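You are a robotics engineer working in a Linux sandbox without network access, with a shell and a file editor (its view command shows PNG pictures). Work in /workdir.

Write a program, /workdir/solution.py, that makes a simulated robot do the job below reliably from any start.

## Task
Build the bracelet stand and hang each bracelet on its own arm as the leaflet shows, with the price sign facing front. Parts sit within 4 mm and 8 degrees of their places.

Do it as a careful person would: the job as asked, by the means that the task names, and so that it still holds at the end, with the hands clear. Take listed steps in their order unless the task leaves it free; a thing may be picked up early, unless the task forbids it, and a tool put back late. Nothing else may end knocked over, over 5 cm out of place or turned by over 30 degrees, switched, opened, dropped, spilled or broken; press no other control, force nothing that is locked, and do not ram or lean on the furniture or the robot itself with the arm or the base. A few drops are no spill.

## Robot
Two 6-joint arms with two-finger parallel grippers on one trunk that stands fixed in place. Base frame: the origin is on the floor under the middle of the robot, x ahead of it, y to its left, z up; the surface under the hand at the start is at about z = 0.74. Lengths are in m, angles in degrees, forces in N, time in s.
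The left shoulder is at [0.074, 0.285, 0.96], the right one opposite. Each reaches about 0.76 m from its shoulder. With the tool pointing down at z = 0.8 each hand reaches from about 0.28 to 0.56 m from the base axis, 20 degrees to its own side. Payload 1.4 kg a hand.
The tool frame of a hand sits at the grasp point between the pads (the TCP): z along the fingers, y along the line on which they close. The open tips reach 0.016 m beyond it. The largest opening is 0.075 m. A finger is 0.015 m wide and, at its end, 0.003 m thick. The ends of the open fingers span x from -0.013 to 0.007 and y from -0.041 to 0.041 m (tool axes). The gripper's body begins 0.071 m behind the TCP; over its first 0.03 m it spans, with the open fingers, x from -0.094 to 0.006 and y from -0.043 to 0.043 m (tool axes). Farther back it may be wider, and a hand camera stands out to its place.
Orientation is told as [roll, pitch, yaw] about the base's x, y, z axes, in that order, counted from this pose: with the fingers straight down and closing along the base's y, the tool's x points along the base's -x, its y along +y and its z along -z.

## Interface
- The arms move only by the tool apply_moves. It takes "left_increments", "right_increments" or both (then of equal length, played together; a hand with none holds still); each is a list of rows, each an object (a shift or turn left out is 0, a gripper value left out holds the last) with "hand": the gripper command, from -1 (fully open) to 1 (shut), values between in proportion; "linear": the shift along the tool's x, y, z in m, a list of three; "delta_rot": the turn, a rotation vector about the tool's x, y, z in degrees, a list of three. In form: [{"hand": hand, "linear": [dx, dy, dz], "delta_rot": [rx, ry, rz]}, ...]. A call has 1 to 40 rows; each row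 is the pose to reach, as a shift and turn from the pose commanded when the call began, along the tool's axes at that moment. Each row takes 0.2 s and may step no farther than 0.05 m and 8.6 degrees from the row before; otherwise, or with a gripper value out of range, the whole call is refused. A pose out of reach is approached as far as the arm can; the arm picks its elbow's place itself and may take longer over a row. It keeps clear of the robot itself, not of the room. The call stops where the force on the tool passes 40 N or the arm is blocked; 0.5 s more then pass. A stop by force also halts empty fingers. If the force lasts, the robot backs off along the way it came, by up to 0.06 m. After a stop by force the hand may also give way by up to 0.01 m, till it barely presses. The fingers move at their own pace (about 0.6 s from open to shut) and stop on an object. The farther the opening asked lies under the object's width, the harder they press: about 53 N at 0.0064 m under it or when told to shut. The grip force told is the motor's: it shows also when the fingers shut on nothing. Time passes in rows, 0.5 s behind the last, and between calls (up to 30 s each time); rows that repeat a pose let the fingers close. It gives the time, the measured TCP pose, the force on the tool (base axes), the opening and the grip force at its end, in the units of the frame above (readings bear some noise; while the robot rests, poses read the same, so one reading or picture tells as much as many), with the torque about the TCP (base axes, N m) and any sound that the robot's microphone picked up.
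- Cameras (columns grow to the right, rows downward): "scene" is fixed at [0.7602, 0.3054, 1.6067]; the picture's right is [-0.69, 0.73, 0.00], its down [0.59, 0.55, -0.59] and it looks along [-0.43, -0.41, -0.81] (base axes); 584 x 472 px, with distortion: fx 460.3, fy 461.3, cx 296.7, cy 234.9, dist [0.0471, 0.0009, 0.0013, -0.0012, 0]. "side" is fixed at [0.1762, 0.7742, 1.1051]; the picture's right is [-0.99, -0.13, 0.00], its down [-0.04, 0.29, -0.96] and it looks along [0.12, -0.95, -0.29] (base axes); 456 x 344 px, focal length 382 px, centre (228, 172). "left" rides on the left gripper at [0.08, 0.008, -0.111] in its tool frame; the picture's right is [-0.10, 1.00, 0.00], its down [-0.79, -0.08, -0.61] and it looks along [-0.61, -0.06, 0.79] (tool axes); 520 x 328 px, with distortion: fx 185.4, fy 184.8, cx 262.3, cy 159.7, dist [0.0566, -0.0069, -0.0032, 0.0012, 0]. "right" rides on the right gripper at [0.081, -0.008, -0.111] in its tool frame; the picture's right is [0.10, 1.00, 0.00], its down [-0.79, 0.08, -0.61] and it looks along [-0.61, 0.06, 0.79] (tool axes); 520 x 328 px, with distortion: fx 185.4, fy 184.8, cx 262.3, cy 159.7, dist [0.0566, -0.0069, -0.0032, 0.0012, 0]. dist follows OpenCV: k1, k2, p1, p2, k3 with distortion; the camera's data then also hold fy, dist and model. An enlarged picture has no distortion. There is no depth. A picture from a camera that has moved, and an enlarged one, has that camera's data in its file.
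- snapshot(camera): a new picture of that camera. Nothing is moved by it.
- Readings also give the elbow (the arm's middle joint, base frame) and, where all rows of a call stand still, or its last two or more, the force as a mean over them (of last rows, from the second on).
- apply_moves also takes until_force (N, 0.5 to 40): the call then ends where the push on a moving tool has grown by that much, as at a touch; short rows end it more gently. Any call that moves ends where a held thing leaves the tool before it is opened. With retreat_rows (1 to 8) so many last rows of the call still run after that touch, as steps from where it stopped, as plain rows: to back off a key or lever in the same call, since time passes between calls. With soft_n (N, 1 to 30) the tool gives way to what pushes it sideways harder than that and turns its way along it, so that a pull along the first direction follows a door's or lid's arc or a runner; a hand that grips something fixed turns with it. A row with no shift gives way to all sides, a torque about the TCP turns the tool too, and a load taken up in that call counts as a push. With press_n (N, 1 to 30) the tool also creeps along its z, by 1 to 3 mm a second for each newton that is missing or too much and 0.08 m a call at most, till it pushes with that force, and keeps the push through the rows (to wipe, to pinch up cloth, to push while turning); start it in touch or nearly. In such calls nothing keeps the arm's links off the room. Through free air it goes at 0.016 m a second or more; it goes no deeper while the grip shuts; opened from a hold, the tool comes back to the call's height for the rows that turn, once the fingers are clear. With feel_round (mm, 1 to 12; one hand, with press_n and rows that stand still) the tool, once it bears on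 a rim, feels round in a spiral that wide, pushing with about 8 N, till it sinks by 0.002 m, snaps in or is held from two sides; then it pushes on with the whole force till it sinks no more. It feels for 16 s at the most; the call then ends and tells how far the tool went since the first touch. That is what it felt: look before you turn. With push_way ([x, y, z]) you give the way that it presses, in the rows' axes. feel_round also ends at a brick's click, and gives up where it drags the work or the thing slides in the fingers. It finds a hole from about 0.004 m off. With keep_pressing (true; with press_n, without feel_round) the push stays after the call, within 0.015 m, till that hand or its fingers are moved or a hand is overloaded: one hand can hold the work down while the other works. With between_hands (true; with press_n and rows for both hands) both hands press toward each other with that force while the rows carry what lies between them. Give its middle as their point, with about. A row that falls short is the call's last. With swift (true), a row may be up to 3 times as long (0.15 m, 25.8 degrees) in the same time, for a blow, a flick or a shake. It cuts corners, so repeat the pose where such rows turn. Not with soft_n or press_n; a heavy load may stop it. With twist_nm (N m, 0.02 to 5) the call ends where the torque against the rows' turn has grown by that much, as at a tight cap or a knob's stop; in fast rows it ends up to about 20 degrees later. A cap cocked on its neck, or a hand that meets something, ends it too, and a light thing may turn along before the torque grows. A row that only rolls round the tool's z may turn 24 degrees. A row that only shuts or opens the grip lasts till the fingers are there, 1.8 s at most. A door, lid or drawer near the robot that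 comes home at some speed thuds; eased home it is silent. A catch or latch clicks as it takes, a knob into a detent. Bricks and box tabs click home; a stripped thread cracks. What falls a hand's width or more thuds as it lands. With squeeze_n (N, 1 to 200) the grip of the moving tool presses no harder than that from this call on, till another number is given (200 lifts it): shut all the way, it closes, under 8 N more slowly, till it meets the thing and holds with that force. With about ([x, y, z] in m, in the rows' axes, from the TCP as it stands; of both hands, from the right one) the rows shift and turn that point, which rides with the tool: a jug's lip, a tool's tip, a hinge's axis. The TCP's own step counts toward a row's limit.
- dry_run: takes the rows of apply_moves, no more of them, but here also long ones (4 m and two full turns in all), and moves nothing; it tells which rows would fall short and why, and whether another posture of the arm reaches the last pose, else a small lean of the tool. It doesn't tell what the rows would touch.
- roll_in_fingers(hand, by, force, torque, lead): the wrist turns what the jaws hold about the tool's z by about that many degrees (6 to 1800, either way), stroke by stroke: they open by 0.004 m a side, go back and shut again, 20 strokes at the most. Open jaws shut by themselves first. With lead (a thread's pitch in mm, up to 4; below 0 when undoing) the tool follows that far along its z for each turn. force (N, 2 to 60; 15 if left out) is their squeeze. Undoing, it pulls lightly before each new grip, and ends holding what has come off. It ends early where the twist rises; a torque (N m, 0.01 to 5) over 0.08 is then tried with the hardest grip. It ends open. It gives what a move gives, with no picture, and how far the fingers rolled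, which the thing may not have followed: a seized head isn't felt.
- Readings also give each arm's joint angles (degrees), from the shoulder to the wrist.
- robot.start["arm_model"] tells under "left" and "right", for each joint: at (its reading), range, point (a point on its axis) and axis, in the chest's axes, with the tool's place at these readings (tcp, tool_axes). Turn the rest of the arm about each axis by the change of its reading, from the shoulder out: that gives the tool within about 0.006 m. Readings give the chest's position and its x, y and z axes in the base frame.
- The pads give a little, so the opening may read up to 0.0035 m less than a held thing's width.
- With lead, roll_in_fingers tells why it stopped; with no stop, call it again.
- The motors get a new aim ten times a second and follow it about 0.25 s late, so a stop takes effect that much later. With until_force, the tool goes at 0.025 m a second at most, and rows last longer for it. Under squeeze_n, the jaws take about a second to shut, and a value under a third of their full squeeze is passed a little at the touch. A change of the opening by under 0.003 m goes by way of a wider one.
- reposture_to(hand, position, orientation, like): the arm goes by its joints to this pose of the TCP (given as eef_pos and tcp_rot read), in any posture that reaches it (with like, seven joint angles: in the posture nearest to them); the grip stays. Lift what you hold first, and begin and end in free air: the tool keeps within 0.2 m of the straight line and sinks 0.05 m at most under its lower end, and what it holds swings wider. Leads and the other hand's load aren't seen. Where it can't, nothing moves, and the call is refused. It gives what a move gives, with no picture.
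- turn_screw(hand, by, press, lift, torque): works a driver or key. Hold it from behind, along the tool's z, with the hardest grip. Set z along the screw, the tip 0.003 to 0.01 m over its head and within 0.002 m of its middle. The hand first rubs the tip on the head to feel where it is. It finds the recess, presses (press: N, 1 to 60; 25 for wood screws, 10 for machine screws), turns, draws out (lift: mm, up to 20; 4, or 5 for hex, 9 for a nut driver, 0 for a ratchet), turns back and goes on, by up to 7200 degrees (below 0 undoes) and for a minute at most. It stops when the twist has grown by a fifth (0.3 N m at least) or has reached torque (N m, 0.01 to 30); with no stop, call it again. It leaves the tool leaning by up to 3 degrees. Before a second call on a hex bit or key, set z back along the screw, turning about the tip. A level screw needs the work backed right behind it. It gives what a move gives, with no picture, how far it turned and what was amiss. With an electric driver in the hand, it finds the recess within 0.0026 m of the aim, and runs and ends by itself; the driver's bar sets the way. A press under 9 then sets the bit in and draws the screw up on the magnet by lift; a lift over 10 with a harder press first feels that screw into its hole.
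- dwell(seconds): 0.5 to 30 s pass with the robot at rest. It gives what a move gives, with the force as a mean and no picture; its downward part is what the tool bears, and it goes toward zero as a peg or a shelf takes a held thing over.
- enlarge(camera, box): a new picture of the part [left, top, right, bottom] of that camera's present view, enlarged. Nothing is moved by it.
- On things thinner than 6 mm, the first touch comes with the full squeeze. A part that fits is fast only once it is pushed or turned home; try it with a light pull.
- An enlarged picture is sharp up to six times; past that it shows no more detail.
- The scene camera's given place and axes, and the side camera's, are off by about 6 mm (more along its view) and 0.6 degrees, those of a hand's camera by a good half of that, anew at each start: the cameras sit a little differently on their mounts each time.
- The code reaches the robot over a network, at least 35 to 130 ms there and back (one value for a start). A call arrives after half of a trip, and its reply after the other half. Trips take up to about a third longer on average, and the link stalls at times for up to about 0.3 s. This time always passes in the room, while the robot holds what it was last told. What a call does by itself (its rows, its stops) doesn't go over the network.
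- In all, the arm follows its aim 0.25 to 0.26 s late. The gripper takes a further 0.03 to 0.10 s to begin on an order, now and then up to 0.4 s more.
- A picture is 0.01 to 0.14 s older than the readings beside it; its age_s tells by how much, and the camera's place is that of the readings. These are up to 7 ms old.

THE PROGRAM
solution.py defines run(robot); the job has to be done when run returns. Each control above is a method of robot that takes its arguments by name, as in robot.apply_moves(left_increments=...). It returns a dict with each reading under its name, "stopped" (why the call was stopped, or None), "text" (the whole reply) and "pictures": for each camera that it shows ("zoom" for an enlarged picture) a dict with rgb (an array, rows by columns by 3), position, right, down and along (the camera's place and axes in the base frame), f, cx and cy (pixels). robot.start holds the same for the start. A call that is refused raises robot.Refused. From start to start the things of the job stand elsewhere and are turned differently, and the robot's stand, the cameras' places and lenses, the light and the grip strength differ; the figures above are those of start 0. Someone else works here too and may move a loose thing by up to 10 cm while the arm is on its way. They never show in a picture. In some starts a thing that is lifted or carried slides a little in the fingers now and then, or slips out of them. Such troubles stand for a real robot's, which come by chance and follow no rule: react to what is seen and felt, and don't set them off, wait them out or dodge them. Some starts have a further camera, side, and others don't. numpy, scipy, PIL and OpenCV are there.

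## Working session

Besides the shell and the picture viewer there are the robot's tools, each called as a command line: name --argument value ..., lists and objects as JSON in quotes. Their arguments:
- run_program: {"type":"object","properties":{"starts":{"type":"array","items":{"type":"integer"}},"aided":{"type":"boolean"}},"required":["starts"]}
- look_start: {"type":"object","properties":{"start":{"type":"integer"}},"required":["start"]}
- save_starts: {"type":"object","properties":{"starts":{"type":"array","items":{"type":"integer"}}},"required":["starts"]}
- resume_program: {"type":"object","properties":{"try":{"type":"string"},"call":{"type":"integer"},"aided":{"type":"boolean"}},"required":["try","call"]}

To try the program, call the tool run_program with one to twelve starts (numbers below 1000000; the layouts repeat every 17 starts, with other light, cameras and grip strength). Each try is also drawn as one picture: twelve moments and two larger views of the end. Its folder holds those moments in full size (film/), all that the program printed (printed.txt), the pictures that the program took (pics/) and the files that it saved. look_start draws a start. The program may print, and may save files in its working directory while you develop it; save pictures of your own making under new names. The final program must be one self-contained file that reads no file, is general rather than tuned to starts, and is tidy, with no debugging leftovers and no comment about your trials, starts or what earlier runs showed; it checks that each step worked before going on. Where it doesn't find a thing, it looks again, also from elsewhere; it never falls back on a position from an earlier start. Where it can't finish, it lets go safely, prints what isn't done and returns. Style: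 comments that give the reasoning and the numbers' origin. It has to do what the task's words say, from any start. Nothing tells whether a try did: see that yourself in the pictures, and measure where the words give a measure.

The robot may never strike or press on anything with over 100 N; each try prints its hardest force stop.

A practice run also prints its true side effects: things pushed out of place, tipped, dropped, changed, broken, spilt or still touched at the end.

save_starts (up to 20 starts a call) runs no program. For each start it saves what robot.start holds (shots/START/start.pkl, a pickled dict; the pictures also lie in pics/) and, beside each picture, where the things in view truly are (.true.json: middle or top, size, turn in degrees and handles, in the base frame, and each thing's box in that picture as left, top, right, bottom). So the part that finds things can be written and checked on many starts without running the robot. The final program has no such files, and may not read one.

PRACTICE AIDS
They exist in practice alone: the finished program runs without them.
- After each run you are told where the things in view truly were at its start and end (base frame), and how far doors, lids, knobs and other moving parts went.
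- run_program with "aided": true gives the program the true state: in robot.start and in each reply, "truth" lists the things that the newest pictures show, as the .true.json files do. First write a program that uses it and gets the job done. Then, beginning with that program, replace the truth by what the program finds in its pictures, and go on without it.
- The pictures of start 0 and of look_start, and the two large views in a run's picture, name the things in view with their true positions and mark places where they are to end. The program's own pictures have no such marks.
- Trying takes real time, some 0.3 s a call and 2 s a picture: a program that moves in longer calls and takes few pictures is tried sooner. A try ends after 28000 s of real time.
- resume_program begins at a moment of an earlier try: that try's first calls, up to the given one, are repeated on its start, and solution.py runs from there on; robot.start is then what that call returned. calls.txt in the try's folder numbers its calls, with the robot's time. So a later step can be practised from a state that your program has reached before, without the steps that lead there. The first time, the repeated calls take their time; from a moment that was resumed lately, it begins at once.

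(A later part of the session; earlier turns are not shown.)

```bash
cd /workdir; cat src/a_geometry.py src/b_shapes.py
```

```text
"""Builds the bracelet stand and hangs the bracelets as its leaflet shows.

The arms know their own place only to some millimetres and degrees, and the joints of the stand leave
0.3 mm of play a side, so everything is done by sight:
  * One Kalman filter holds the poses of all things, the arms' joint errors and the cameras' mounts.
    Every picture corrects it by matching the edges of the things' known shapes.
  * A planner samples grasps that suit both the picking and the placing, and passes a part from hand
    to hand where no single grasp does.
  * The motion layer takes the joints' friction out of small moves.
Lengths are in metres and angles in degrees; only twists (shift, turn) hold radians.
"""
from collections import Counter, namedtuple
from contextlib import suppress
from functools import cached_property
from itertools import islice

import cv2
import numpy as np
from scipy.linalg import eigh
from scipy.ndimage import gaussian_filter1d, maximum_filter
from scipy.spatial import ConvexHull
from scipy.spatial.distance import cdist
from scipy.spatial.transform import Rotation

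TABLE = 0.74
EYE, UP = np.eye(4), np.array([0, 0, 1.0])
RANDOM = np.random.default_rng(0)
norm, uniform, choice = np.linalg.norm, RANDOM.uniform, RANDOM.choice


class Trouble(Exception):
    """A step did not work. The job looks at how things stand and tries again."""


class Missing(Trouble):
    """A thing may not be where it was thought to be."""

    def __init__(self, body, why="is not in its place"):
        super().__init__(f"the {body.kind} {why}")
        self.body = body


# ---------------------------------------------------------------------------------------------- poses
# A pose is a 4x4 matrix. These helpers also take arrays and then give stacks of poses.

def at(x=0.0, y=0.0, z=0.0):
    x, y, z = np.broadcast_arrays(x, y, z)
    T = np.empty(x.shape + (4, 4))
    T[...] = EYE
    T[..., 0, 3], T[..., 1, 3], T[..., 2, 3] = x, y, z
    return T


def turn(axis, degrees):
    a = np.radians(degrees)
    i, j = (axis + 1) % 3, (axis + 2) % 3
    T = at(np.zeros(np.shape(a)))
    T[..., i, i] = T[..., j, j] = np.cos(a)
    T[..., j, i] = np.sin(a)
    T[..., i, j] = -np.sin(a)
    return T


def rx(degrees):
    return turn(0, degrees)


def ry(degrees):
    return turn(1, degrees)


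def rz(degrees):
    return turn(2, degrees)


def inv(T):
    U = np.zeros(T.shape)
    U[..., :3, :3] = T[..., :3, :3].swapaxes(-1, -2)
    U[..., :3, 3:] = -U[..., :3, :3] @ T[..., :3, 3:]
    U[..., 3, 3] = 1
    return U


def apply(T, points):
    return np.asarray(points) @ T[..., :3, :3].swapaxes(-1, -2) + T[..., None, :3, 3]


def chain(*sets):
    """All products of one pose from each set."""
    out = EYE[None]
    for s in sets:
        out = (out[:, None] @ np.reshape(s, (1, -1, 4, 4))).reshape(-1, 4, 4)
    return out


def from_twist(v):
    T = at(*v[:3])
    T[:3, :3] = cv2.Rodrigues(np.array(v[3:], float))[0]
    return T


def to_twist(T):
    return np.r_[T[:3, 3], Rotation.from_matrix(T[:3, :3]).as_rotvec()]


def adjoint(T):
    """Carries a twist from the axes of T into those of its parent."""
    A = np.zeros((6, 6))
    A[:3, :3] = A[3:, 3:] = T[:3, :3]
    A[:3, 3:] = np.cross(T[:3, 3], T[:3, :3].T).T
    return A


def gap(A, B):
    """Distance and angle between two poses."""
    cos = ((A[..., :3, :3] * B[..., :3, :3]).sum((-1, -2)) - 1) / 2
    return norm(A[..., :3, 3] - B[..., :3, 3], axis=-1), np.degrees(np.arccos(np.clip(cos, -1, 1)))


def line(A, B, step):
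    """Poses along the straight way from A (left out) to B."""
    v = to_twist(inv(A) @ B)
    n = int(max(norm(v[:3]), 0.2 * norm(v[3:])) / step) + 1
    return np.array([A @ from_twist(v * i / n) for i in range(1, n + 1)])


def spread(shift, degrees):
    """Covariance of a twist; each argument is one standard deviation or three."""
    return np.diag(np.r_[shift * np.ones(3), np.radians(degrees) * np.ones(3)] ** 2)


DOWN = ry(180)


def tool(x, y, z, yaw=0.0, tilt=0.0):
    """Tool pose with the fingers tilted from straight down toward the heading yaw."""
    return at(x, y, z) @ rz(yaw) @ ry(-np.asarray(tilt)) @ DOWN


# ----------------------------------------------------------------------------------------- kinematics
# Link lengths and ranges are those of robot.start["arm_model"]. The joints are yaw, shoulder, elbow,
# wrist pitch, wrist swing and roll, counted alike for both arms.

SIDES = {"left": 1, "right": -1}
UPPER_ARM, FOREARM, FOREARM_BEND = 0.264, np.hypot(0.245, 0.06), np.degrees(np.arctan2(0.06, 0.245))
WRIST, TCP = 0.074, np.array([0.044, 0.0, 0.1663])
# The ends of the ranges are kept 3 degrees off, the elbow from its stretched position and the swing from
# the wrist's singular one.
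LOW = np.array([-115, -86, 27, -85, -76, -115.0])
HIGH = np.array([115, 115, 172, 85, 76, 115.0])
# How much farther the motors may be aimed.
LEEWAY = np.array([20, 1.5, 10, 2.5, 10, 2.5])
JOINT_AXES = np.array([[0, 0, 1], [0, 1, 0], [0, 1, 0], [0, 1, 0], [-1, 0, 0], [0, 0, -1.0]])


def links(side, q):
    """The frames behind each of the six joints, and the tool's."""
    q = np.moveaxis(q, -1, 0)
    frames = [at(0.06, 0.3 * side, 0.96) @ rz(q[0])]
    for step in (at(0.02) @ ry(q[1]), at(z=UPPER_ARM) @ ry(q[2] - 90), at(0.245, 0, 0.06) @ ry(q[3] - 90),
                 at(z=-WRIST) @ rx(-q[4]), rz(-q[5]), DOWN @ at(*TCP)):
        frames.append(frames[-1] @ step)
    return frames


def forward(side, q):
    return links(side, q)[-1]


def inverse(side, T):
    """Joint angles for tool poses; NaN where a pose is too far."""
    R = T[..., :3, :3]
    w = T[..., :3, 3] - R @ TCP - [0.06, 0.3 * side, 0.96]
    yaw = np.arctan2(w[..., 1], w[..., 0])
    outward = np.stack([np.cos(yaw), np.sin(yaw), 0 * yaw], -1)
    across = np.stack([-np.sin(yaw), np.cos(yaw), 0 * yaw], -1)
    tilt = np.arctan2((R[..., 2] * outward).sum(-1), -R[..., 2, 2])
    swing = -np.arcsin(np.clip((R[..., 2] * across).sum(-1), -1, 1))
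    roll = np.arctan2((R[..., 0] * across).sum(-1), (R[..., 1] * across).sum(-1))
    r = np.hypot(w[..., 0], w[..., 1]) - 0.02 - WRIST * np.sin(tilt)
    h = w[..., 2] + WRIST * np.cos(tilt)
    cos = (r * r + h * h - UPPER_ARM ** 2 - FOREARM ** 2) / (2 * UPPER_ARM * FOREARM)
    bend = np.arccos(np.where(abs(cos) <= 1, cos, np.nan))
    shoulder = np.arctan2(r, h) - np.arctan2(FOREARM * np.sin(bend), UPPER_ARM + FOREARM * cos)
    elbow = bend + np.radians(FOREARM_BEND)
    return np.degrees(np.stack([yaw, shoulder, elbow, np.pi - tilt - shoulder - elbow, swing, roll], -1))


def jacobian(side, q):
    """Twists of the six joints in the base frame, per radian, as columns."""
    frames = np.array(links(side, q)[:6])
    axes = (frames[:, :3, :3] @ JOINT_AXES[..., None])[..., 0]
    return np.c_[np.cross(frames[:, :3, 3], axes), axes].T


# Balls (x, y, z, radius) that fill the arm, by link. The sizes were measured in pictures of the robot.
ARM_BALLS = {
    1: [(0, 0, z, 0.042) for z in (0.07, 0.12, 0.17, 0.22)],
    2: [(0, 0, 0, 0.048), (0.05, 0, 0.05, 0.042), (0.1, 0, 0.06, 0.038), (0.15, 0, 0.06, 0.038),
        (0.2, 0, 0.06, 0.038), (0.245, 0, 0.06, 0.044), (0.065, 0, 0.014, 0.036), (0.125, 0, 0.03, 0.034),
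        (0.185, 0, 0.045, 0.034)],
    3: [(0.04, 0, -0.03, 0.04), (0.05, 0, -0.074, 0.034), (0.078, 0, -0.074, 0.036), (0, 0, -0.074, 0.034)],
    6: [(-0.044, 0, -0.11, 0.033), (-0.044, 0, -0.14, 0.033), (-0.08, 0, -0.098, 0.02),  # motors
        (0.088, 0, -0.121, 0.027), (0.05, 0, -0.126, 0.014), (0.025, 0, -0.128, 0.013),  # camera and its rod
        (0.0, 0, -0.13, 0.013)]
       + [(x, y, -0.077, 0.016) for x in (-0.082, -0.057, -0.032, -0.007) for y in (-0.03, 0, 0.03)]
       + [(x, 0, -0.066, 0.011) for x in (-0.036, -0.02, -0.004)],
}
# A finger is a triangular plate that thickens toward its root; y counts outward from its pad.
FINGER_BALLS = np.array([(x, y, z, r) for z, y, r, xs in (
    (0.0135, 0.001, 0.0027, (-0.002, 0.0045)), (0.007, 0.002, 0.004, (-0.009, -0.003, 0.0032)),
    (-0.001, 0.004, 0.005, (-0.016, -0.007, 0.002)), (-0.011, 0.007, 0.007, (-0.024, -0.012, 0.0)),
    (-0.024, 0.010, 0.0095, (-0.038, -0.02, -0.003)), (-0.04, 0.014, 0.012, (-0.062, -0.044, -0.025, -0.006)),
    (-0.06, 0.02, 0.017, (-0.047, -0.028, -0.009)), (-0.056, 0.014, 0.013, (-0.091, -0.07))) for x in xs])
RADII = np.r_[[b[3] for balls in ARM_BALLS.values() for b in balls], FINGER_BALLS[:, 3], FINGER_BALLS[:, 3]]
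FINGERS = slice(-2 * len(FINGER_BALLS), None)
HAND = slice(FINGERS.start - len(ARM_BALLS[6]), None)
PALM = slice(HAND.start, FINGERS.start)
FULL_OPEN = 0.075


def arm_balls(side, q, opening):
    frames = links(side, q)
    fingers = [apply(frames[6] @ at(y=s * opening / 2), FINGER_BALLS[:, :3] * [1, s, 1]) for s in (1, -1)]
    return np.concatenate([apply(frames[k], np.array(b)[:, :3]) for k, b in ARM_BALLS.items()] + fingers, -2)


# --------------------------------------------------------------------------------------------- shapes

class Solid:
    """A convex piece of a thing. For collisions it counts as its box, or as a drum about an axis."""

    def __init__(self, corners, paint=None, axis=None):
        self.corners = V = np.asarray(corners, float)
        self.paint, self.axis, self.pieces = paint, axis, [V]
        self.middle, self.half = (V.max(0) + V.min(0)) / 2, (V.max(0) - V.min(0)) / 2
        hull = ConvexHull(V)
        normals = hull.equations[:, :3]
        edges = np.array([(face[k - 1], face[k - 2], f, g) for f, face in enumerate(hull.simplices)
                          for k, g in enumerate(hull.neighbors[f]) if g > f and normals[f] @ normals[g] < 1 - 1e-7])
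        self.edges = np.stack([V[edges[:, 0]], V[edges[:, 1]], np.tile(V.mean(0), (len(edges), 1))], 1)
        self.normals = normals[edges[:, 2:]]
        self.crease = self.normals.prod(1).sum(1) < 0.5
        self.planes = np.unique(hull.equations.round(7), axis=0)

    def keep_edges(self, keep):
        self.edges, self.normals, self.crease = self.edges[keep], self.normals[keep], self.crease[keep]

    def interior(self):
        """Random points well inside."""
        points = RANDOM.dirichlet(np.full(len(self.corners), 1.5 / len(self.corners)), 600) @ self.corners
        depth = -(points @ self.planes[:, :3].T + self.planes[:, 3]).max(1)
        return points[depth > min(0.0045, depth.max() / 2)]

    def outline(self, eye):
        """The edges that show from the eye: the silhouette and the sharp creases."""
        facing = ((eye - self.edges[:, :1]) * self.normals).sum(2) > 0
        return self.edges[(facing[:, 0] != facing[:, 1]) | (self.crease & facing[:, 0])]

    def hides(self, points, eye, grow):
        depth = points @ self.planes[:, :3].T + self.planes[:, 3] - grow
        slope = (eye - points) @ self.planes[:, :3].T
        cross = -depth / np.where(slope == 0, 1e-12, slope)
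        return np.where(slope < 0, cross, 0).max(1) < np.where(slope >= 0, cross, 1).min(1)

    def distance(self, points):
        d = abs(points - self.middle)
        if self.axis is None:
            d -= self.half
        else:
            a = self.axis
            d = np.stack([np.hypot(d[:, a - 1], d[:, a - 2]) - self.half[a - 1], d[:, a] - self.half[a]], 1)
        return norm(np.maximum(d, 0), axis=1) + np.minimum(d.max(1), 0)


def behind_balls(points, eye, centres, radii):
    """Whether a ball lies between each point and the eye."""
    rays, centres = points - eye, centres - eye
    lengths = norm(rays, axis=1, keepdims=True)
    along = (rays / lengths) @ centres.T
    chord = radii ** 2 - (centres ** 2).sum(1) + along ** 2
    return ((chord > 0) & (along > 0) & (along - np.sqrt(abs(chord)) < lengths)).any(1)


class Beads:
    """A bracelet: a ring of beads about the y axis."""
    COUNT, CIRCLE, BEAD = 17, 0.0332, 0.0058

    def __init__(self, paint, margin=0.0):
        self.paint, self.margin = paint, margin
        self.centres = (ry(np.arange(self.COUNT) * 360 / self.COUNT) @ at(z=self.CIRCLE))[:, :3, 3]
        outside = self.centres * (1 + self.BEAD / self.CIRCLE)
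        self.corners = np.vstack([outside + [0, s * self.BEAD, 0] for s in (-1, 1)])
        self.pieces = self.centres[:, None] + self.BEAD * np.vstack([np.eye(3), -np.eye(3)])

    def interior(self):
        return self.centres

    def outline(self, eye):
        u = np.cross(eye - self.centres, [0.3, 0.5, 0.8])
        v = np.cross(eye - self.centres, u)
        a = np.linspace(0, 2 * np.pi, 25)[:, None, None]
        rim = self.centres + self.BEAD * (np.cos(a) * u / norm(u, axis=1)[:, None]
                                          + np.sin(a) * v / norm(v, axis=1)[:, None])
        edges = np.stack([rim[:-1], rim[1:], 0 * rim[1:] + self.centres], 2).reshape(-1, 3, 3)
        # One bead hardly shows against another.
        return edges[~self.hides(2 * edges[:, 0] - eye, eye, -0.0002)]

    def hides(self, points, eye, grow):
        return behind_balls(points, eye, self.centres, self.BEAD + grow)

    def distance(self, points):
        return np.hypot(np.hypot(points[:, 0], points[:, 2]) - self.CIRCLE, points[:, 1]) - self.BEAD - self.margin


def rectangle(width, depth, z, x=0.0, y=0.0):
    return [(x + i * width / 2, y + j * depth / 2, z) for i, j in ((1, 1), (-1, 1), (-1, -1), (1, -1))]


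def circle(radius, z, x=0.0, y=0.0):
    a = np.arange(28) * 2 * np.pi / 28
    return list(zip(x + 1.004 * radius * np.cos(a), y + 1.004 * radius * np.sin(a), z + 0 * a))


def box(width, depth, bottom, top, paint=None, x=0.0, y=0.0):
    return Solid(rectangle(width, depth, bottom, x, y) + rectangle(width, depth, top, x, y), paint)


def lathed(profile, paint, axis=2):
    return Solid(np.roll(sum((circle(r, z) for r, z in profile), []), axis - 2, 1), paint, axis)


class Shape:
    """What a kind of thing looks like, how it may lie and, for a part, how it can be held.

    marks: outlines of holes, counter-clockwise seen from outside.
    rests: its poses on a level surface, the one in which it is laid out first.
    turns: the turns that leave it the same.
    balls: (x, y, z, radius) that fill it, to keep it clear of things while it is carried.
    draw: a function that draws random grasps as families of (hand poses, width, costs).
    weight: in N, as the arm's sag tells it.
    """

    def __init__(self, solids, marks=(), rests=(EYE,), turns=(EYE,), balls=(), draw=None, weight=0.1):
        self.solids, self.rests, self.turns, self.weight = solids, np.array(rests), np.array(turns), weight
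        self.marks, self.balls, self.draw = [np.array(m) for m in marks], np.array(balls), draw
        self.corners = np.vstack([s.corners for s in solids])
        self.middle = (self.corners.max(0) + self.corners.min(0)) / 2
        self.radius = norm(self.corners - self.middle, axis=1).max()

    def outline(self, eye):
        """Rows of (start, end, a point inside) for the edges that may show from the eye."""
        edges = [s.outline(eye) for s in self.solids]
        edges += [np.stack([m, np.roll(m, 1, 0), 0 * m + m.mean(0)], 1) for m in self.marks
                  if np.cross(m[1] - m[0], m[2] - m[1]) @ (eye - m[0]) > 0]
        return np.vstack(edges)

    def hides(self, points, eye, grow=-2e-4):
        """Whether the shape, grown by so much, lies between each point and the eye."""
        hidden = np.zeros(len(points), bool)
        radius = self.radius + abs(grow)
        near = np.flatnonzero(behind_balls(points, eye, self.middle[None], radius) | (norm(eye - self.middle) < radius))
        for solid in self.solids if len(near) else ():
            hidden[near] |= solid.hides(points[near], eye, grow)
        return hidden

    def distance(self, points):
        return np.min([s.distance(points.reshape(-1, 3)) for s in self.solids], 0).reshape(points.shape[:-1])

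    @cached_property
    def spots(self):
        """Some twenty points (paint, place) spread through the shape."""
        spots = [(s.paint, p) for s in self.solids for p in s.interior()]
        places, chosen = np.array([p for _, p in spots]), [0]
        while len(chosen) < 20:
            chosen.append(cdist(places, places[chosen]).min(1).argmax())
        return [spots[i] for i in chosen]

    def grasps(self, count):
        """Random grasps (hand poses in the part's frame, widths, costs) that keep the part off the palm."""
        families = self.draw(count)
        poses = np.vstack([f[0] for f in families])
        widths, costs = (np.concatenate([f[k] * np.ones(len(f[0])) for f in families]) for k in (1, 2))
        palm = np.array(ARM_BALLS[6])
        free = (self.distance(apply(poses, palm[:, :3])) - palm[:, 3]).min(1) > 0.006
        return poses[free], widths[free], costs[free]


TIP = 0.016


def pinch(T, depth=0.009):
    """Grasps that close along the y of T on its origin, the tips reaching depth past it along -z."""
    return T @ DOWN @ at(0.001, 0, depth - TIP)


def around(step):
    return np.arange(-180.0, 180, step)


# All sizes below were measured by fitting the shapes to enlarged pictures.
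TENON, BASE_TOP, BAR_HALF = 0.018, 0.026, 0.0165
SIDES_OF_BAR = rx([0, 90, 180, 270])


def post_shape(length):
    def tenon(end, inward):
        return Solid(rectangle(0.011, 0.011, end) + rectangle(0.014, 0.014, end + inward * 0.0015)
                     + rectangle(0.014, 0.014, end + inward * TENON), "wood")

    def draw(n):
        spot = at(z=uniform(0.029, length - 0.029, n))
        return [(pinch(spot @ rz(choice(around(90), n)) @ ry(uniform(-180, 180, n)), 0.011), 0.024, 0.0)]

    return Shape([box(0.0236, 0.0236, TENON, length - TENON, "wood"), tenon(0, 1), tenon(length, -1)],
                 rests=[EYE, at(-length / 2, 0, 0.012) @ ry(90)],
                 turns=chain([EYE, at(z=length) @ rx(180)], rz(around(90))), draw=draw, weight=5.6 * (length - 0.023),
                 balls=[(0, 0, z, 0.015) for z in np.linspace(0.012, length - 0.012, int(length / 0.015))])


def bar_shape():
    def draw(n):
        # The block's flat sides set the bar straight in the hand and take a push best; the farther out on
        # an arm, the more easily the bar pivots between the pads.
        m = n // 4
        on_block = pinch(at(z=0.002) @ rz(choice([0, 180], m)) @ ry(uniform(-50, 50, m) + choice([0, 0, 180], m)))
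        x, depth = uniform(0.026, 0.075, n) * choice([-1, 1], n), uniform(0.003, 0.01, n)
        on_arm = pinch(at(x) @ rx(uniform(-1, 1, n) * choice([60, 180], n)) @ rz(choice([0, 180], n))
                       @ ry(uniform(-70, 70, n)), depth)
        # The finger's plate must not reach over the block, which stands out from the linen.
        corners = apply(inv(on_arm) @ at(np.sign(x) * 0.014), [(0, y, z) for y in (-0.0165, 0.0165)
                                                                 for z in (-0.0165, 0.0165)])
        ok = ~((corners[..., 0] < 0.009) & (corners[..., 2] < 0.018)
               & (corners[..., 0] > corners[..., 2] - 0.023)).any(1)
        return [(on_block, 0.033, 0.0), (on_arm[ok], 0.031, (0.4 + 15 * abs(x) + 0.003 / depth)[ok])]

    arms = [lathed([(0.0155, s * 0.014), (0.0155, s * 0.083), (0.0146, s * 0.0851), (0.0125, s * 0.086)], "linen", 0)
            for s in (-1, 1)]
    return Shape([box(0.028, 0.033, -BAR_HALF, BAR_HALF, "wood")] + arms,
                 rests=[at(z=BAR_HALF)], turns=rz([0, 180]), draw=draw, weight=0.7,
                 balls=[(x, 0, 0, 0.018) for x in np.linspace(-0.074, 0.074, 11)] + [(0, 0, 0, 0.023)])


def cone_shape():
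    def draw(n):
        # The collar gives the pads a line to bear on, the taper hardly more than a point.
        def at_height(z):
            return pinch(at(z=z) @ rz(uniform(-180, 180, n // 2)) @ ry(uniform(-140, 140, n // 2)))
        z = uniform(0.038, 0.06, n // 2)
        return [(at_height(0.0245), 0.028, 0.0), (at_height(z), 0.035 - 0.33 * z, 30 * z)]

    return Shape([lathed([(0.014, 0.012), (0.014, 0.024)], "wood"),
                  lathed([(0.0125, 0.024), (0.0047, 0.0705), (0.0035, 0.0717)], "linen"),
                  lathed([(0.004, 0), (0.005, 0.001), (0.005, 0.012)], "wood")],
                 rests=[EYE, at(-0.03, 0, 0.0185) @ ry(101)], turns=rz(around(12)), draw=draw,
                 balls=[(0, 0, z, r) for z, r in ((0.005, 0.006), (0.019, 0.015), (0.036, 0.012), (0.05, 0.009),
                                                   (0.064, 0.008))])


def sign_shape():
    def draw(n):
        # Held by its faces only, since a card buckles when squeezed edge to edge.
        x = uniform(-0.027, 0.027, n)
        spot = at(x, 0, uniform(0.025, 0.041, n)) @ rz(choice([0, 180], n))
        return [(pinch(spot @ ry(uniform(-180, 180, n))), 0.003, 25 * abs(x))]

    return Shape([box(0.07, 0.003, 0, 0.05, "linen")], draw=draw,
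                 rests=[EYE, at(0, -0.025, 0.0015) @ rx(-90), at(0, 0.025, 0.0015) @ rx(90)],
                 balls=[(x, 0, z, 0.007) for x in np.linspace(-0.03, 0.03, 6) for z in np.linspace(0.005, 0.045, 4)])


def bracelet_shape(colour):
    beads = Beads(colour)
    steps = around(360 / Beads.COUNT)

    def draw(n):
        # Two neighbouring beads are pinched. The more nearly that is along the ring's axis, the more of the
        # hole is left to the bar; a ring that lies flat is pinched across, and only just past the beads' middle.
        between = ry(choice(steps, n) + 180 / Beads.COUNT) @ at(z=Beads.CIRCLE)
        lean, roll = uniform(-55, 55, n), uniform(-1, 1, n) * choice([0, 40, 60, 110], n)
        poses = pinch(between @ rx(roll) @ rz(choice([0, 180], n)) @ ry(lean), np.where(abs(roll) < 60, 0.007, 0.004))
        fingers = [apply(poses @ at(y=s * Beads.BEAD), FINGER_BALLS[:, :3] * [1, s, 1]).reshape(-1, 3) for s in (1, -1)]
        ok = np.min([beads.distance(f).reshape(n, -1) - FINGER_BALLS[:, 3] for f in fingers], (0, 2)) > -0.0025
        return [(poses[ok], 0.011, ((lean / 50) ** 2 + (roll / 50) ** 2)[ok])]

    return Shape([beads], rests=[at(z=0.046), at(z=Beads.BEAD) @ rx(90)], turns=chain(rz([0, 180]), ry(steps)),
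                 balls=np.c_[beads.centres, np.full(Beads.COUNT, 0.006)], draw=draw, weight=0.35)


# The stand's frame has its front toward -y, so +x is the right in the leaflet's pictures.
POSTS = {"short post": (0.0895, -0.046), "medium post": (0.1445, 0.029), "tall post": (0.1995, 0.104)}
CONE_HOLE, SIGN_SLOT, SIGN_DEPTH = (0.055, -0.109), (-0.045, -0.109), 0.01
# The rack's holes, as the poses of what stands in them.
RACK_SEATS = {"cone": [at(0.065, -0.068, 0.012)], "sign": [at(-0.04, -0.068, 0.024 - SIGN_DEPTH)],
              **{post: at([-0.07, 0, 0.07], 0, 0.024 - TENON) for post in POSTS}}
# Where the leaflet hangs each bracelet, in the order of its steps 5 and 6: post and place along the bar.
BRACELETS = {"pink": ("tall post", 0.052), "blue": ("tall post", -0.052),
             "black": ("medium post", 0.052), "green": ("medium post", -0.052),
             "orange": ("short post", 0.052), "red": ("short post", -0.052)}

FINGERTIP = Solid([(x, y, 0.0155) for x in (0.0059, -0.0051) for y in (0, 0.003)]
                  + [(0.0049, 0, -0.0165), (-0.0321, 0, -0.0165), (0.0049, 0.0095, -0.0165)])
FINGERTIP.crease[:] = False

# Where the base meets the table its edges are lost in shadow, so they are not matched.
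SLAB = box(0.2, 0.26, 0, BASE_TOP, "wood")
SLAB.keep_edges(SLAB.edges[:, :2, 2].max(1) > 0)

SHAPES = {name: post_shape(length) for name, (length, _) in POSTS.items()}
SHAPES.update({colour: bracelet_shape(colour) for colour in BRACELETS})
SHAPES.update(
    bar=bar_shape(), cone=cone_shape(), sign=sign_shape(),
    base=Shape([SLAB],
               [rectangle(0.0146, 0.0146, BASE_TOP, 0, y) for _, y in POSTS.values()]
               + [circle(0.0054, BASE_TOP, *CONE_HOLE), rectangle(0.0712, 0.0042, BASE_TOP, *SIGN_SLOT)]),
    rack=Shape([box(0.22, 0.117, 0, 0.024, "dark", y=-0.033)],
               [rectangle(0.015, 0.015, 0.024), circle(0.0055, 0.024, 0.065, -0.068)]),
    # The part of a holder that one bracelet stands in.
    slot=Shape([box(0.072, 0.05, 0, 0.006, "tray")]
               + [box(0.072, 0.0037, 0.006, 0.029, "tray", y=y) for y in (-0.0085, 0.0085)]),
    halo=Shape([Beads(None, 0.005)]),
    carton=Shape([box(0.1, 0.175, 0, 0.09, "tray")]),
    # The leaflet is an A3 sheet that leans back from its lower edge.
    leaflet=Shape([Solid(apply(ry(-60), rectangle(0.297, 0.42, 0, 0.152) + rectangle(0.297, 0.42, -0.002, 0.152)),
                         "linen")]),
    fingertip=Shape([FINGERTIP]),
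    # A finger and the palm, in the tool's frame, with the finger's pad at y = 0.
    finger=Shape([FINGERTIP,
                  Solid([(x, y, z) for z, back, thick in ((-0.016, -0.034, 0.012), (-0.055, -0.1, 0.03))
                         for x in (0.007, back) for y in (0, thick)]),
                  box(0.051, 0.075, -0.072, -0.057, x=-0.02, y=-0.003)]),
    palm=Shape([box(0.1, 0.086, -0.087, -0.068, x=-0.044), box(0.06, 0.06, -0.2, -0.087, x=-0.044)]),
    # The robot's own crossbar and mast.
    trunk=Shape([box(0.234, 0.9, 0.805, 0.868, x=0.042), box(0.07, 0.07, 0.868, 1.8, x=-0.047)]
                + [box(0.08, 0.08, 0.868, 0.93, x=0.06, y=y) for y in (-0.3, 0.3)]))


def clearance(points, radii, obstacles, floor=TABLE, far=0.03):
    """Least gap, up to far, between each set of balls and the floor or any (shape, pose) obstacle."""
    room = np.minimum(points[..., 2] - floor - radii, far)
    low, high = points.min((0, 1)), points.max((0, 1))
    for shape, T in obstacles:
        middle = T[:3, :3] @ shape.middle + T[:3, 3]
        if norm(middle - np.clip(middle, low, high)) > shape.radius + 0.05 + far:
            continue
        offset = points - middle
        near = np.einsum("ijk,ijk->ij", offset, offset) < (shape.radius + far + radii) ** 2
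        if near.any():
            gaps = shape.distance(apply(inv(T), points[near])) - np.broadcast_to(radii, near.shape)[near]
            room[near] = np.minimum(room[near], gaps)
    return room.min(1)


def arm_room(points, obstacles, floor=TABLE):
    """Least gap that the balls of an arm keep from the obstacles, and its hand from its own upper arm."""
    elbow = points[:, 4:5]
    down = (points[:, :1] - elbow) / norm(points[:, :1] - elbow, axis=2, keepdims=True)
    offset = points[:, HAND] - elbow
    offset -= np.clip((offset * down).sum(2, keepdims=True), 0, UPPER_ARM) * down
    from_itself = (norm(offset, axis=2) - RADII[HAND]).min(1) - RADII[0]
    return np.minimum(clearance(points, RADII, obstacles, floor), from_itself)
```

```bash
cd /workdir; cat src/h_skills.py
```

```text
# ------------------------------------------------------------------------------------- handling a part

def make_sure(hand, body, face_on=False):
    """Sees a body where it is thought to be, with another camera or from elsewhere if need be."""
    world, spots = hand.world, apply(body.pose, [p for _, p in body.shape.spots])
    face_on |= body.kind in BRACELETS and body.parent in world.arms
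    names = [name for name in (hand.name, "scene", hand.other.name) if share_seen(world, name, spots, body) > 0.3]
    best, verdicts = [name for name in names if not (face_on and edge_on(world.cameras[name], body))], []
    for name in best or names * bool(hand.other.held):
        verdicts.append(look(world, name, [body], hull_of(body, 0.025))[body])
        if verdicts[-1]:
            return
    # With both hands at the part there is no looking from elsewhere; it is enough that no view speaks against it.
    if hand.other.held is body and False not in verdicts:
        return
    if not hand.other.held and go_and_see(hand.other, spots, body, across=body.pose[:3, [0, 2]] * face_on):
        look(world, hand.other.name, [], spots, enlarged=False)
        seen = look(world, hand.other.name, [body], hull_of(body, 0.025))[body]
        hand.other.park()
        if seen:
            return
    raise Missing(body)


def look_round(hand, centre, *bodies):
    """Ties the hand to all that stands about a place, and makes sure of the bodies named."""
    for body, seen in look(hand.world, hand.name, bodies, centre[None], enlarged=False).items():
        if seen is False:
            make_sure(hand, body)


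def check_hold(hand):
    """Finds out how the part sits in the fingers, where it may have slid or turned."""
    part = hand.held
    if not hand.grips():
        raise Missing(part, "has slipped out of the fingers")
    # It slides mostly downward, which the hand's own camera may not notice.
    down = np.r_[hand.pose[2, :3] * [0.003, 0, 0.003] @ part.local[:3, :3], 0, 0, 0]
    part.loosen(in_hand(part.local, [0.001, 0.0001, 0.001], [0.2, 1, 0.2]) + np.outer(down, down))
    make_sure(hand, part)


def close_on(hold, part, askew=EYE):
    """Brings a hand to a part that stands somewhere or is held by the other hand, and shuts it there.

    Gives the part's pose in the hand.
    """
    hand = hold.hand

    def aim(back):
        return part.pose @ askew @ hold.grasp @ at(z=-back)

    # Askew, the sign takes up more of the gap: a millimetre for each degree.
    opening = hold.width + 2 * PLAY + 0.001 * gap(askew, EYE)[1] * (part.kind == "sign")
    hand.travel(aim(BACK), opening, short=0.06)
    look_round(hand, part.pose[:3, 3], part)
    hand.travel(aim(BACK))
    for back in (BACK / 2, 0):
        make_sure(hand, part)
        hand.slide(aim(back))
    # The pads set three of the six freedoms right as they shut.
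    local = inv(hold.grasp @ from_twist(to_twist(inv(aim(0)) @ hand.pose) * [1, 0, 1, 0, 1, 0]))
    hand.grip(0)
    hand.width = hold.width
    if not (hand.grips() and hold.width - 0.005 < hand.opening < hold.width + 0.004):
        hand.grip(opening)
        hand.withdraw(hand.pose @ at(z=-BACK))
        raise Missing(part, "is not between the fingers")
    return local


def grasp(hold, part, askew=EYE):
    local = close_on(hold, part, askew)
    part.put(local, in_hand(local, [0.001, 0.0004, 0.001], [1, 2, 1]), hold.hand)
    part.give = in_hand(local, [0.012, 0.001, 0.012], [1.5, 10, 1.5]) + spread(0, [0, 8 * (part.kind in BRACELETS), 0])
    hold.hand.load(part)


def let_go(hand):
    hand.load(None)
    hand.grip(hand.width + 2 * PLAY)
    hand.withdraw(hand.pose @ at(z=-BACK))


def back_off(hand):
    """Leaves a tight place the way that is safe there: a part is lifted, other things are let go of."""
    part = hand.held
    if part and not hand.grips():
        part.forget()
        hand.load(None)
    elif part and bar_through(part):
        part.attach(bar_through(part))
        hand.load(None)
    if not hand.held and hand.grips() and hand.grip_force > 10:
        hand.grip(hand.opening + 2 * PLAY)
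    if hand.room(hand.angles[None], hand.obstacles())[0] < 0.004 and not (hand.held and part.kind in BRACELETS):
        with suppress(Trouble):
            hand.withdraw(at(z=0.03) @ hand.pose if hand.held else hand.pose @ at(z=-0.03))


def find_socket(bar):
    """Narrows down the side on which a bar that has fallen has its socket, and turns its frame to suit."""
    world = bar.world
    grid = np.array([(x, y, 0) for x in np.linspace(-0.005, 0.005, 4) for y in np.linspace(-0.005, 0.005, 4)])
    samples = np.vstack([grid, rectangle(0.021, 0.023, 0)]) - [0, 0, BAR_HALF]

    def examine(name):
        view = picture(world, name, hull_of(bar))
        seen = fit(view, [bar])[bar]
        things = [(b.shape, inv(view.pose) @ b.pose, 0.001) for b in world.bodies if b is not bar]
        for side in bar.sockets if seen else ():
            face = inv(view.pose) @ bar.pose @ side
            points = apply(face, samples)
            facing = face[:3, 2] @ points[0] > 0.3 * norm(points[0])
            if len(bar.sockets) > 1 and facing and view.shows(points, things).all():
                u, v = view.pixels(points).round().astype(int).T
                levels = cv2.GaussianBlur(view.rgb, (0, 0), 1)[v, u].sum(1)
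                # A plain side varies by a tenth or so; the socket is at most 0.4 times as bright as its rim.
                depth = levels[:16].min() / np.median(levels[16:])
                if not 0.5 < depth < 0.75:
                    bar.sockets = bar.sockets[(gap(bar.sockets, side)[1] < 45) == (depth <= 0.5)]
                print("   side", name, "%.2f" % depth, len(bar.sockets))
        world.remove(view)

    examine("scene")
    for side in sorted(bar.sockets, key=lambda side: (bar.pose @ side)[2, 2]):
        face = bar.pose @ side @ at(z=-0.001)
        free = [hand for hand in world.arms if not hand.held]
        for hand in sorted(free, key=lambda h: h.side * (0.1 * face[1, 2] - face[1, 3])):
            if len(bar.sockets) > 1 and (gap(bar.sockets, side)[1] < 45).any() and face[2, 2] < 0.7:
                if not hand.other.held:
                    hand.other.park()
                if go_and_see(hand, apply(face, samples), across=2 * face[:3, :2]):
                    look_round(hand, face[:3, 3], bar)
                    examine(hand.name)
    bar.reframe(bar.sockets[0])


def comes_along(hand, bearer, seat):
    """Whether the thing that the held part stood in has been lifted with it."""
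    world = hand.world
    view, before = picture(world, hand.name), world.snapshot()
    bearer.loosen(spread([0.003, 0.003, 0.015], 2))
    match = Match(view, [bearer], 12)
    risen = (view.pose @ match.moved(0) @ seat - bearer.pose @ seat)[2, 3]
    world.restore(before)
    world.remove(view)
    print("   along %.2f %.1f" % (match.score, risen * 1e3))
    return match.score > 0.6 and risen > 0.014


def pick(hold, part):
    hand, bearer, seat, way = hold.hand, part.parent, part.local, origin(part).way
    hand.other.park()
    grasp(hold, part, inv(part.pose) @ hold.poses[0])
    start = hand.pose
    hand.slide(*[at(*shift) @ start for shift in way], step=0.003)
    # A tenon can wedge in its hole.
    if bearer is not None and part.kind in POSTS and comes_along(hand, bearer, seat):
        hand.slide(start, step=0.002)
        part.put(seat, spread(0.0005, 1), bearer)
        let_go(hand)
        raise Missing(bearer, "was lifted with the " + part.kind)
    check_hold(hand)


def take_over(hold, part):
    giver = hold.hand.other
    hold.hand.park()
    giver.travel(hold.poses[0] @ inv(part.local))
    check_hold(giver)
    grasp(hold, part)
    let_go(giver)
    check_hold(hold.hand)


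def shaken(hand, parent):
    """Any touch may have nudged the stand, bent the arm or turned the part between the pads."""
    hand.held.loosen(in_hand(hand.held.local, [0.0007, 0.0001, 0.0007], [0.1, 0.5, 0.1]))
    parent.root.loosen(resting(parent.root.pose, 0.001, 0.3, 0.01))
    hand.loosen(0.3)


def watch(hand, parent, spot, half, within):
    """Looks at the held part and its parent about a spot, till their gap there is known within so much."""
    world, part, witnesses = hand.world, hand.held, []

    def look_with(name):
        before = part.local
        if share_seen(world, name, cube(spot, half / 2), part, parent) > 0.3:
            if look(world, name, [part, parent], cube(spot, half), shifted=name != hand.name)[part]:
                witnesses.append(world.cameras[name])
            # What the hand's own camera told is void if the part turns out to sit otherwise.
            if gap(before, part.local)[0] > 0.003 and name != hand.name:
                look_with(hand.name)

    def unseen():
        """Seen by its edge alone, the sign can seem far surer of its place than it is."""
        return part.kind == "sign" and all(edge_on(camera, part) for camera in witnesses)

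    def doubt():
        A = adjoint(inv(at(*spot[:3, 3])) @ part.pose)[:3]
        values, vectors = np.linalg.eigh(A @ world.doubt(part, parent) @ A.T * np.outer([1, 1, 0.5], [1, 1, 0.5]))
        return np.sqrt(values[-1]), vectors[:, -1:]

    if not hand.grips() or False in look(world, hand.name, [part, parent], cube(spot, half), shifted=False).values():
        check_hold(hand)
        look_round(hand, spot[:3, 3], parent)
        look_with(hand.name)
    for name in (hand.other.name, "scene"):
        if doubt()[0] > within * 0.7 or unseen():
            look_with(name)
    for _ in range(2):
        across = part.pose[:3, [0, 2]] if unseen() else doubt()[1]
        wanted = doubt()[0] > within or unseen()
        if wanted and go_and_see(hand.other, cube(spot, half / 2), part, parent, across=across):
            look_round(hand.other, spot[:3, 3])
            look_with(hand.other.name)
    print("   doubt %.2f" % (doubt()[0] * 1e3))


def plug(hold, part, joint):
    """Sets the held part into its joint, sees it home and lets go."""
    hand, parent, depth = hold.hand, joint.parent, joint.depth
    part.reframe(inv(hold.poses[-1]) @ joint.pose())
    # Where more than one side of a fallen bar could not be seen, these are tried in turn.
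    unsure = len(part.sockets) > 1
    # A degree's turn moves the ends of the sign by all of its slot's play.
    half, askew = (0.04, 0.4) if part.kind == "sign" else (0.02, 1.0)

    def aim(height, shift=(0, 0), yaw=0):
        return joint.pose(height) @ at(*shift) @ rz(yaw) @ inv(part.local)

    def tip():
        return (part.local @ joint.tip)[:3, 3]

    def offset():
        return apply(inv(joint.pose() @ joint.tip) @ hand.pose, [tip()])[0]

    def poised(shift, askew):
        return hand.poised(aim(depth - joint.lead_in, shift), tip(), HOVER + joint.lead_in, askew)

    def wiggle(target, goal):
        """Circles about a target under a light, growing push, till the part is down to a goal height.

        The circling keeps the joints from sticking, so that the hole can lead the part. The arm skids off
        what it presses on, so each round is shifted by what the last one missed.
        """
        middle = target
        for count in range(7):
            if offset()[2] > goal:
                height = min(offset()[2], depth) - 0.001
                rounds = [aim(height, middle + 0.0014 * rz(a)[:2, 0], 2 * askew * rz(a)[1, 0])
                          for a in range(45, 720, 60)]
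                hand.slide(*rounds, aim(height, middle), press=0.6 + 0.3 * count, point=joint.mouth[:3, 3])
                middle = np.clip(middle + 0.7 * (target - offset()[:2]), -0.006, 0.006)
                print("   wiggled", offset() * 1e3)
        return offset()[2] <= goal

    def enter(shift):
        shaken(hand, parent)
        for _ in range(2):
            watch(hand, parent, joint.mouth @ at(z=HOVER / 2), half, 0.0005)
            print("   offset", offset() * 1e3)
            if hand.line_up(lambda: poised(shift, askew), askew) < 0.5:
                break
        hand.lower(tip(), offset()[2] - depth + 0.005)
        print("   lowered", offset() * 1e3)
        return wiggle(shift, depth - 0.0035)

    def sink():
        for _ in range(2):
            for newtons in (0, 4, 8):
                if offset()[2] > 0.001:
                    hand.slide(aim(-0.002, offset()[:2] / 2), step=0.002, press=newtons, point=joint.mouth[:3, 3])
                    print("   pushed", newtons, offset() * 1e3)
            shaken(hand, parent)
            watch(hand, parent, joint.mouth, half, 0.001)
            print("   offset", offset() * 1e3)
            if offset()[2] < 0.0025:
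                return norm(offset()[:2]) < 0.004 and joint.upright(part)
            wiggle(offset()[:2] / 2, offset()[2] - 0.002)
        return False

    hand.other.park()
    hand.travel(aim(depth + HOVER + 0.004), short=0.05)
    check_hold(hand)
    look_round(hand, joint.mouth[:3, 3], parent, part)
    # The soft wrist lets a blocked part skid away from it but not toward it, so the aim is a little short.
    strut = apply(inv(joint.mouth), [links(hand.side, hand.reach(aim(depth)))[4][:3, 3]])[0]
    short = joint.lead_in / 3 * np.clip(5 * strut[:2] / max(strut[2], 0.01), -1, 1)
    hand.travel(at(z=0.002) @ forward(hand.side, poised(short, 0)))
    for attempt in range(2 if unsure else 6):
        # Should the sight be a little off, later tries scatter round the aim.
        if enter(short + RANDOM.normal(0, 0.0002 * attempt, 2)) and sink():
            break
        hand.slide(aim(depth + 0.003, offset()[:2]), aim(depth + HOVER), step=0.002)
        part.loosen(in_hand(part.local, [0.002, 0.0003, 0.002], [0.3, 2, 0.3]))
        check_hold(hand)
    else:
        if unsure:
            part.sockets = part.sockets[1:]
            part.reframe(part.sockets[0])
        elif part.kind == "bar":
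            part.sockets = SIDES_OF_BAR
        raise Trouble(f"the {part.kind} does not enter its joint")
    joint.take(part)
    part.sockets = EYE[None]
    let_go(hand)
    make_sure(hand, part, face_on=part.kind == "sign")


def hang(hold, part, peg):
    """Threads the held bracelet onto its bar, unless it is on already, and lets go."""
    hand, bar = hold.hand, peg.parent
    local, way = inv(bar.pose) @ hold.poses[-1], peg.site(part).way

    def aim(shift):
        return at(*shift) @ bar.pose @ local @ inv(part.local)

    def miss():
        """How far the ring is from where it is to be let go, in the bar's axes."""
        return (inv(bar.pose) @ part.pose - local)[:3, 3]

    print("   twist %.0f lean %.0f" % (np.degrees(np.arctan(local[1, 1] / local[0, 1])), np.degrees(np.arcsin(local[2, 1]))))
    if not bar_through(part):
        hand.other.park()
        hand.travel(aim(way[-1]), short=0.05)
        check_hold(hand)
        look_round(hand, bar.pose[:3, 3], bar, part)
        hand.travel(aim(way[-1]))
        look_round(hand, bar.pose[:3, 3], bar, part)
        check_hold(hand)
        shaken(hand, bar)
        watch(hand, bar, bar.pose @ at(np.sign(local[0, 3]) * 0.09), 0.05, 0.0012)
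    hand.slide(*[aim(shift) for shift in way[::-1]])
    shaken(hand, bar)
    watch(hand, bar, part.pose, 0.055, 0.0015)
    print("   threaded", miss() * 1e3)
    if norm(miss() - way[0]) > 0.013:
        hand.withdraw(at(*way[-1] - way[0]) @ hand.pose)
        raise Missing(part, "bracelet has not slipped onto its bar")
    for count in range(5):
        if not count or abs(miss()[0]) > 0.0007:
            hand.slide(aim([0, 0, 0]), step=0.002)
            print("   placed", miss() * 1e3)
    part.reframe(min(part.shape.turns, key=lambda T: gap(peg.seat, local @ T)[1]))
    peg.take(part)
    let_go(hand)
    look_round(hand, bar.pose[:3, 3], bar)
    make_sure(hand, part)


def set_down(hand):
    """Puts the held part on a free patch of the table."""
    part, world = hand.held, hand.world
    with suppress(Trouble):
        check_hold(hand)
    obstacles, balls, n = hand.obstacles(), part.shape.balls, 1500
    spots = RANDOM.dirichlet(np.full(len(world.ground), 0.05), n) @ world.ground + RANDOM.normal(0, 0.01, (n, 2))
    # A bar lies as well on any of its sides.
    rests = chain(part.shape.rests, SIDES_OF_BAR if part.kind == "bar" else EYE)
    # Where the fingers would meet the table, it may be let go up to a centimetre over it.
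    poses = chain(at(*spots.T, TABLE + choice([0.002, 0.006, 0.01], n)) @ rz(uniform(-180, 180, n)), rests)
    room = clearance(apply(poses, balls[:, :3]), balls[:, 3], obstacles, 0, 0.05)
    # It must lie safely, so the freer it is and the lower its middle, the better.
    costs = 100 * (apply(poses, [part.shape.middle])[:, 0, 2] - TABLE - room)
    free, turns = room > 0.008, part.shape.turns[::len(part.shape.turns) // 8 + 1]
    site = Site(chain(poses[free], turns), [(0, 0, 0.03)], np.repeat(costs[free], len(turns)))
    holds = best_holds(hand, [site], inv(part.local)[None], np.array([hand.width]), np.zeros(1), obstacles, 1.5)
    if not holds:
        raise Trouble(f"no place to set the {part.kind} down")
    pose = holds[0].poses[0]
    hand.travel(at(z=0.03) @ pose @ inv(part.local))
    look_round(hand, pose[:3, 3])
    hand.slide(pose @ inv(part.local))
    part.put(at(z=TABLE - apply(pose, part.shape.corners)[:, 2].min()) @ pose, resting(pose, 0.005, 6))
    let_go(hand)


def drag(post, shift):
    """Shifts the stand over the table by a post that stands in it."""
    world, base, obstacles = post.world, post.parent, scenery(post)
    grasps, widths, costs = post.shape.grasps(3000)
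    # Held low, the post levers least in its hole.
    costs += 30 * (apply(post.pose, grasps[:, :3, 3])[:, 2] - TABLE)
    site = Site(post.pose, [shift])
    holds = [hold for hand in world.arms for hold in best_holds(hand, [site], grasps, widths, costs, obstacles)[:1]]
    if not holds:
        raise Trouble("no grasp to shift the stand by")
    hold = min(holds, key=lambda h: h.cost)
    hand, way = hold.hand, shift / norm(shift)
    hand.other.park()
    close_on(hold, post)
    start, before = hand.pose, base.pose
    # The soft arm would trail by 5 mm for each newton of the stand's friction, so it is told to pull as well.
    with suppress(Trouble):
        for newtons in range(4, 13):
            if (hand.pose - start)[:3, 3] @ way < norm(shift) - 0.005:
                hand.slide(at(*shift) @ start, step=0.002, press=newtons, point=start[:3, 3], way=way)
    turn = hand.pose @ inv(start)
    moved = at(*hand.pose[:2, 3]) @ rz(np.degrees(np.arctan2(turn[1, 0], turn[0, 0]))) @ at(*-start[:2, 3]) @ before
    base.put(moved, resting(moved, 0.005, 4))
    let_go(hand)
    look_round(hand, post.pose[:3, 3], base, post)
```

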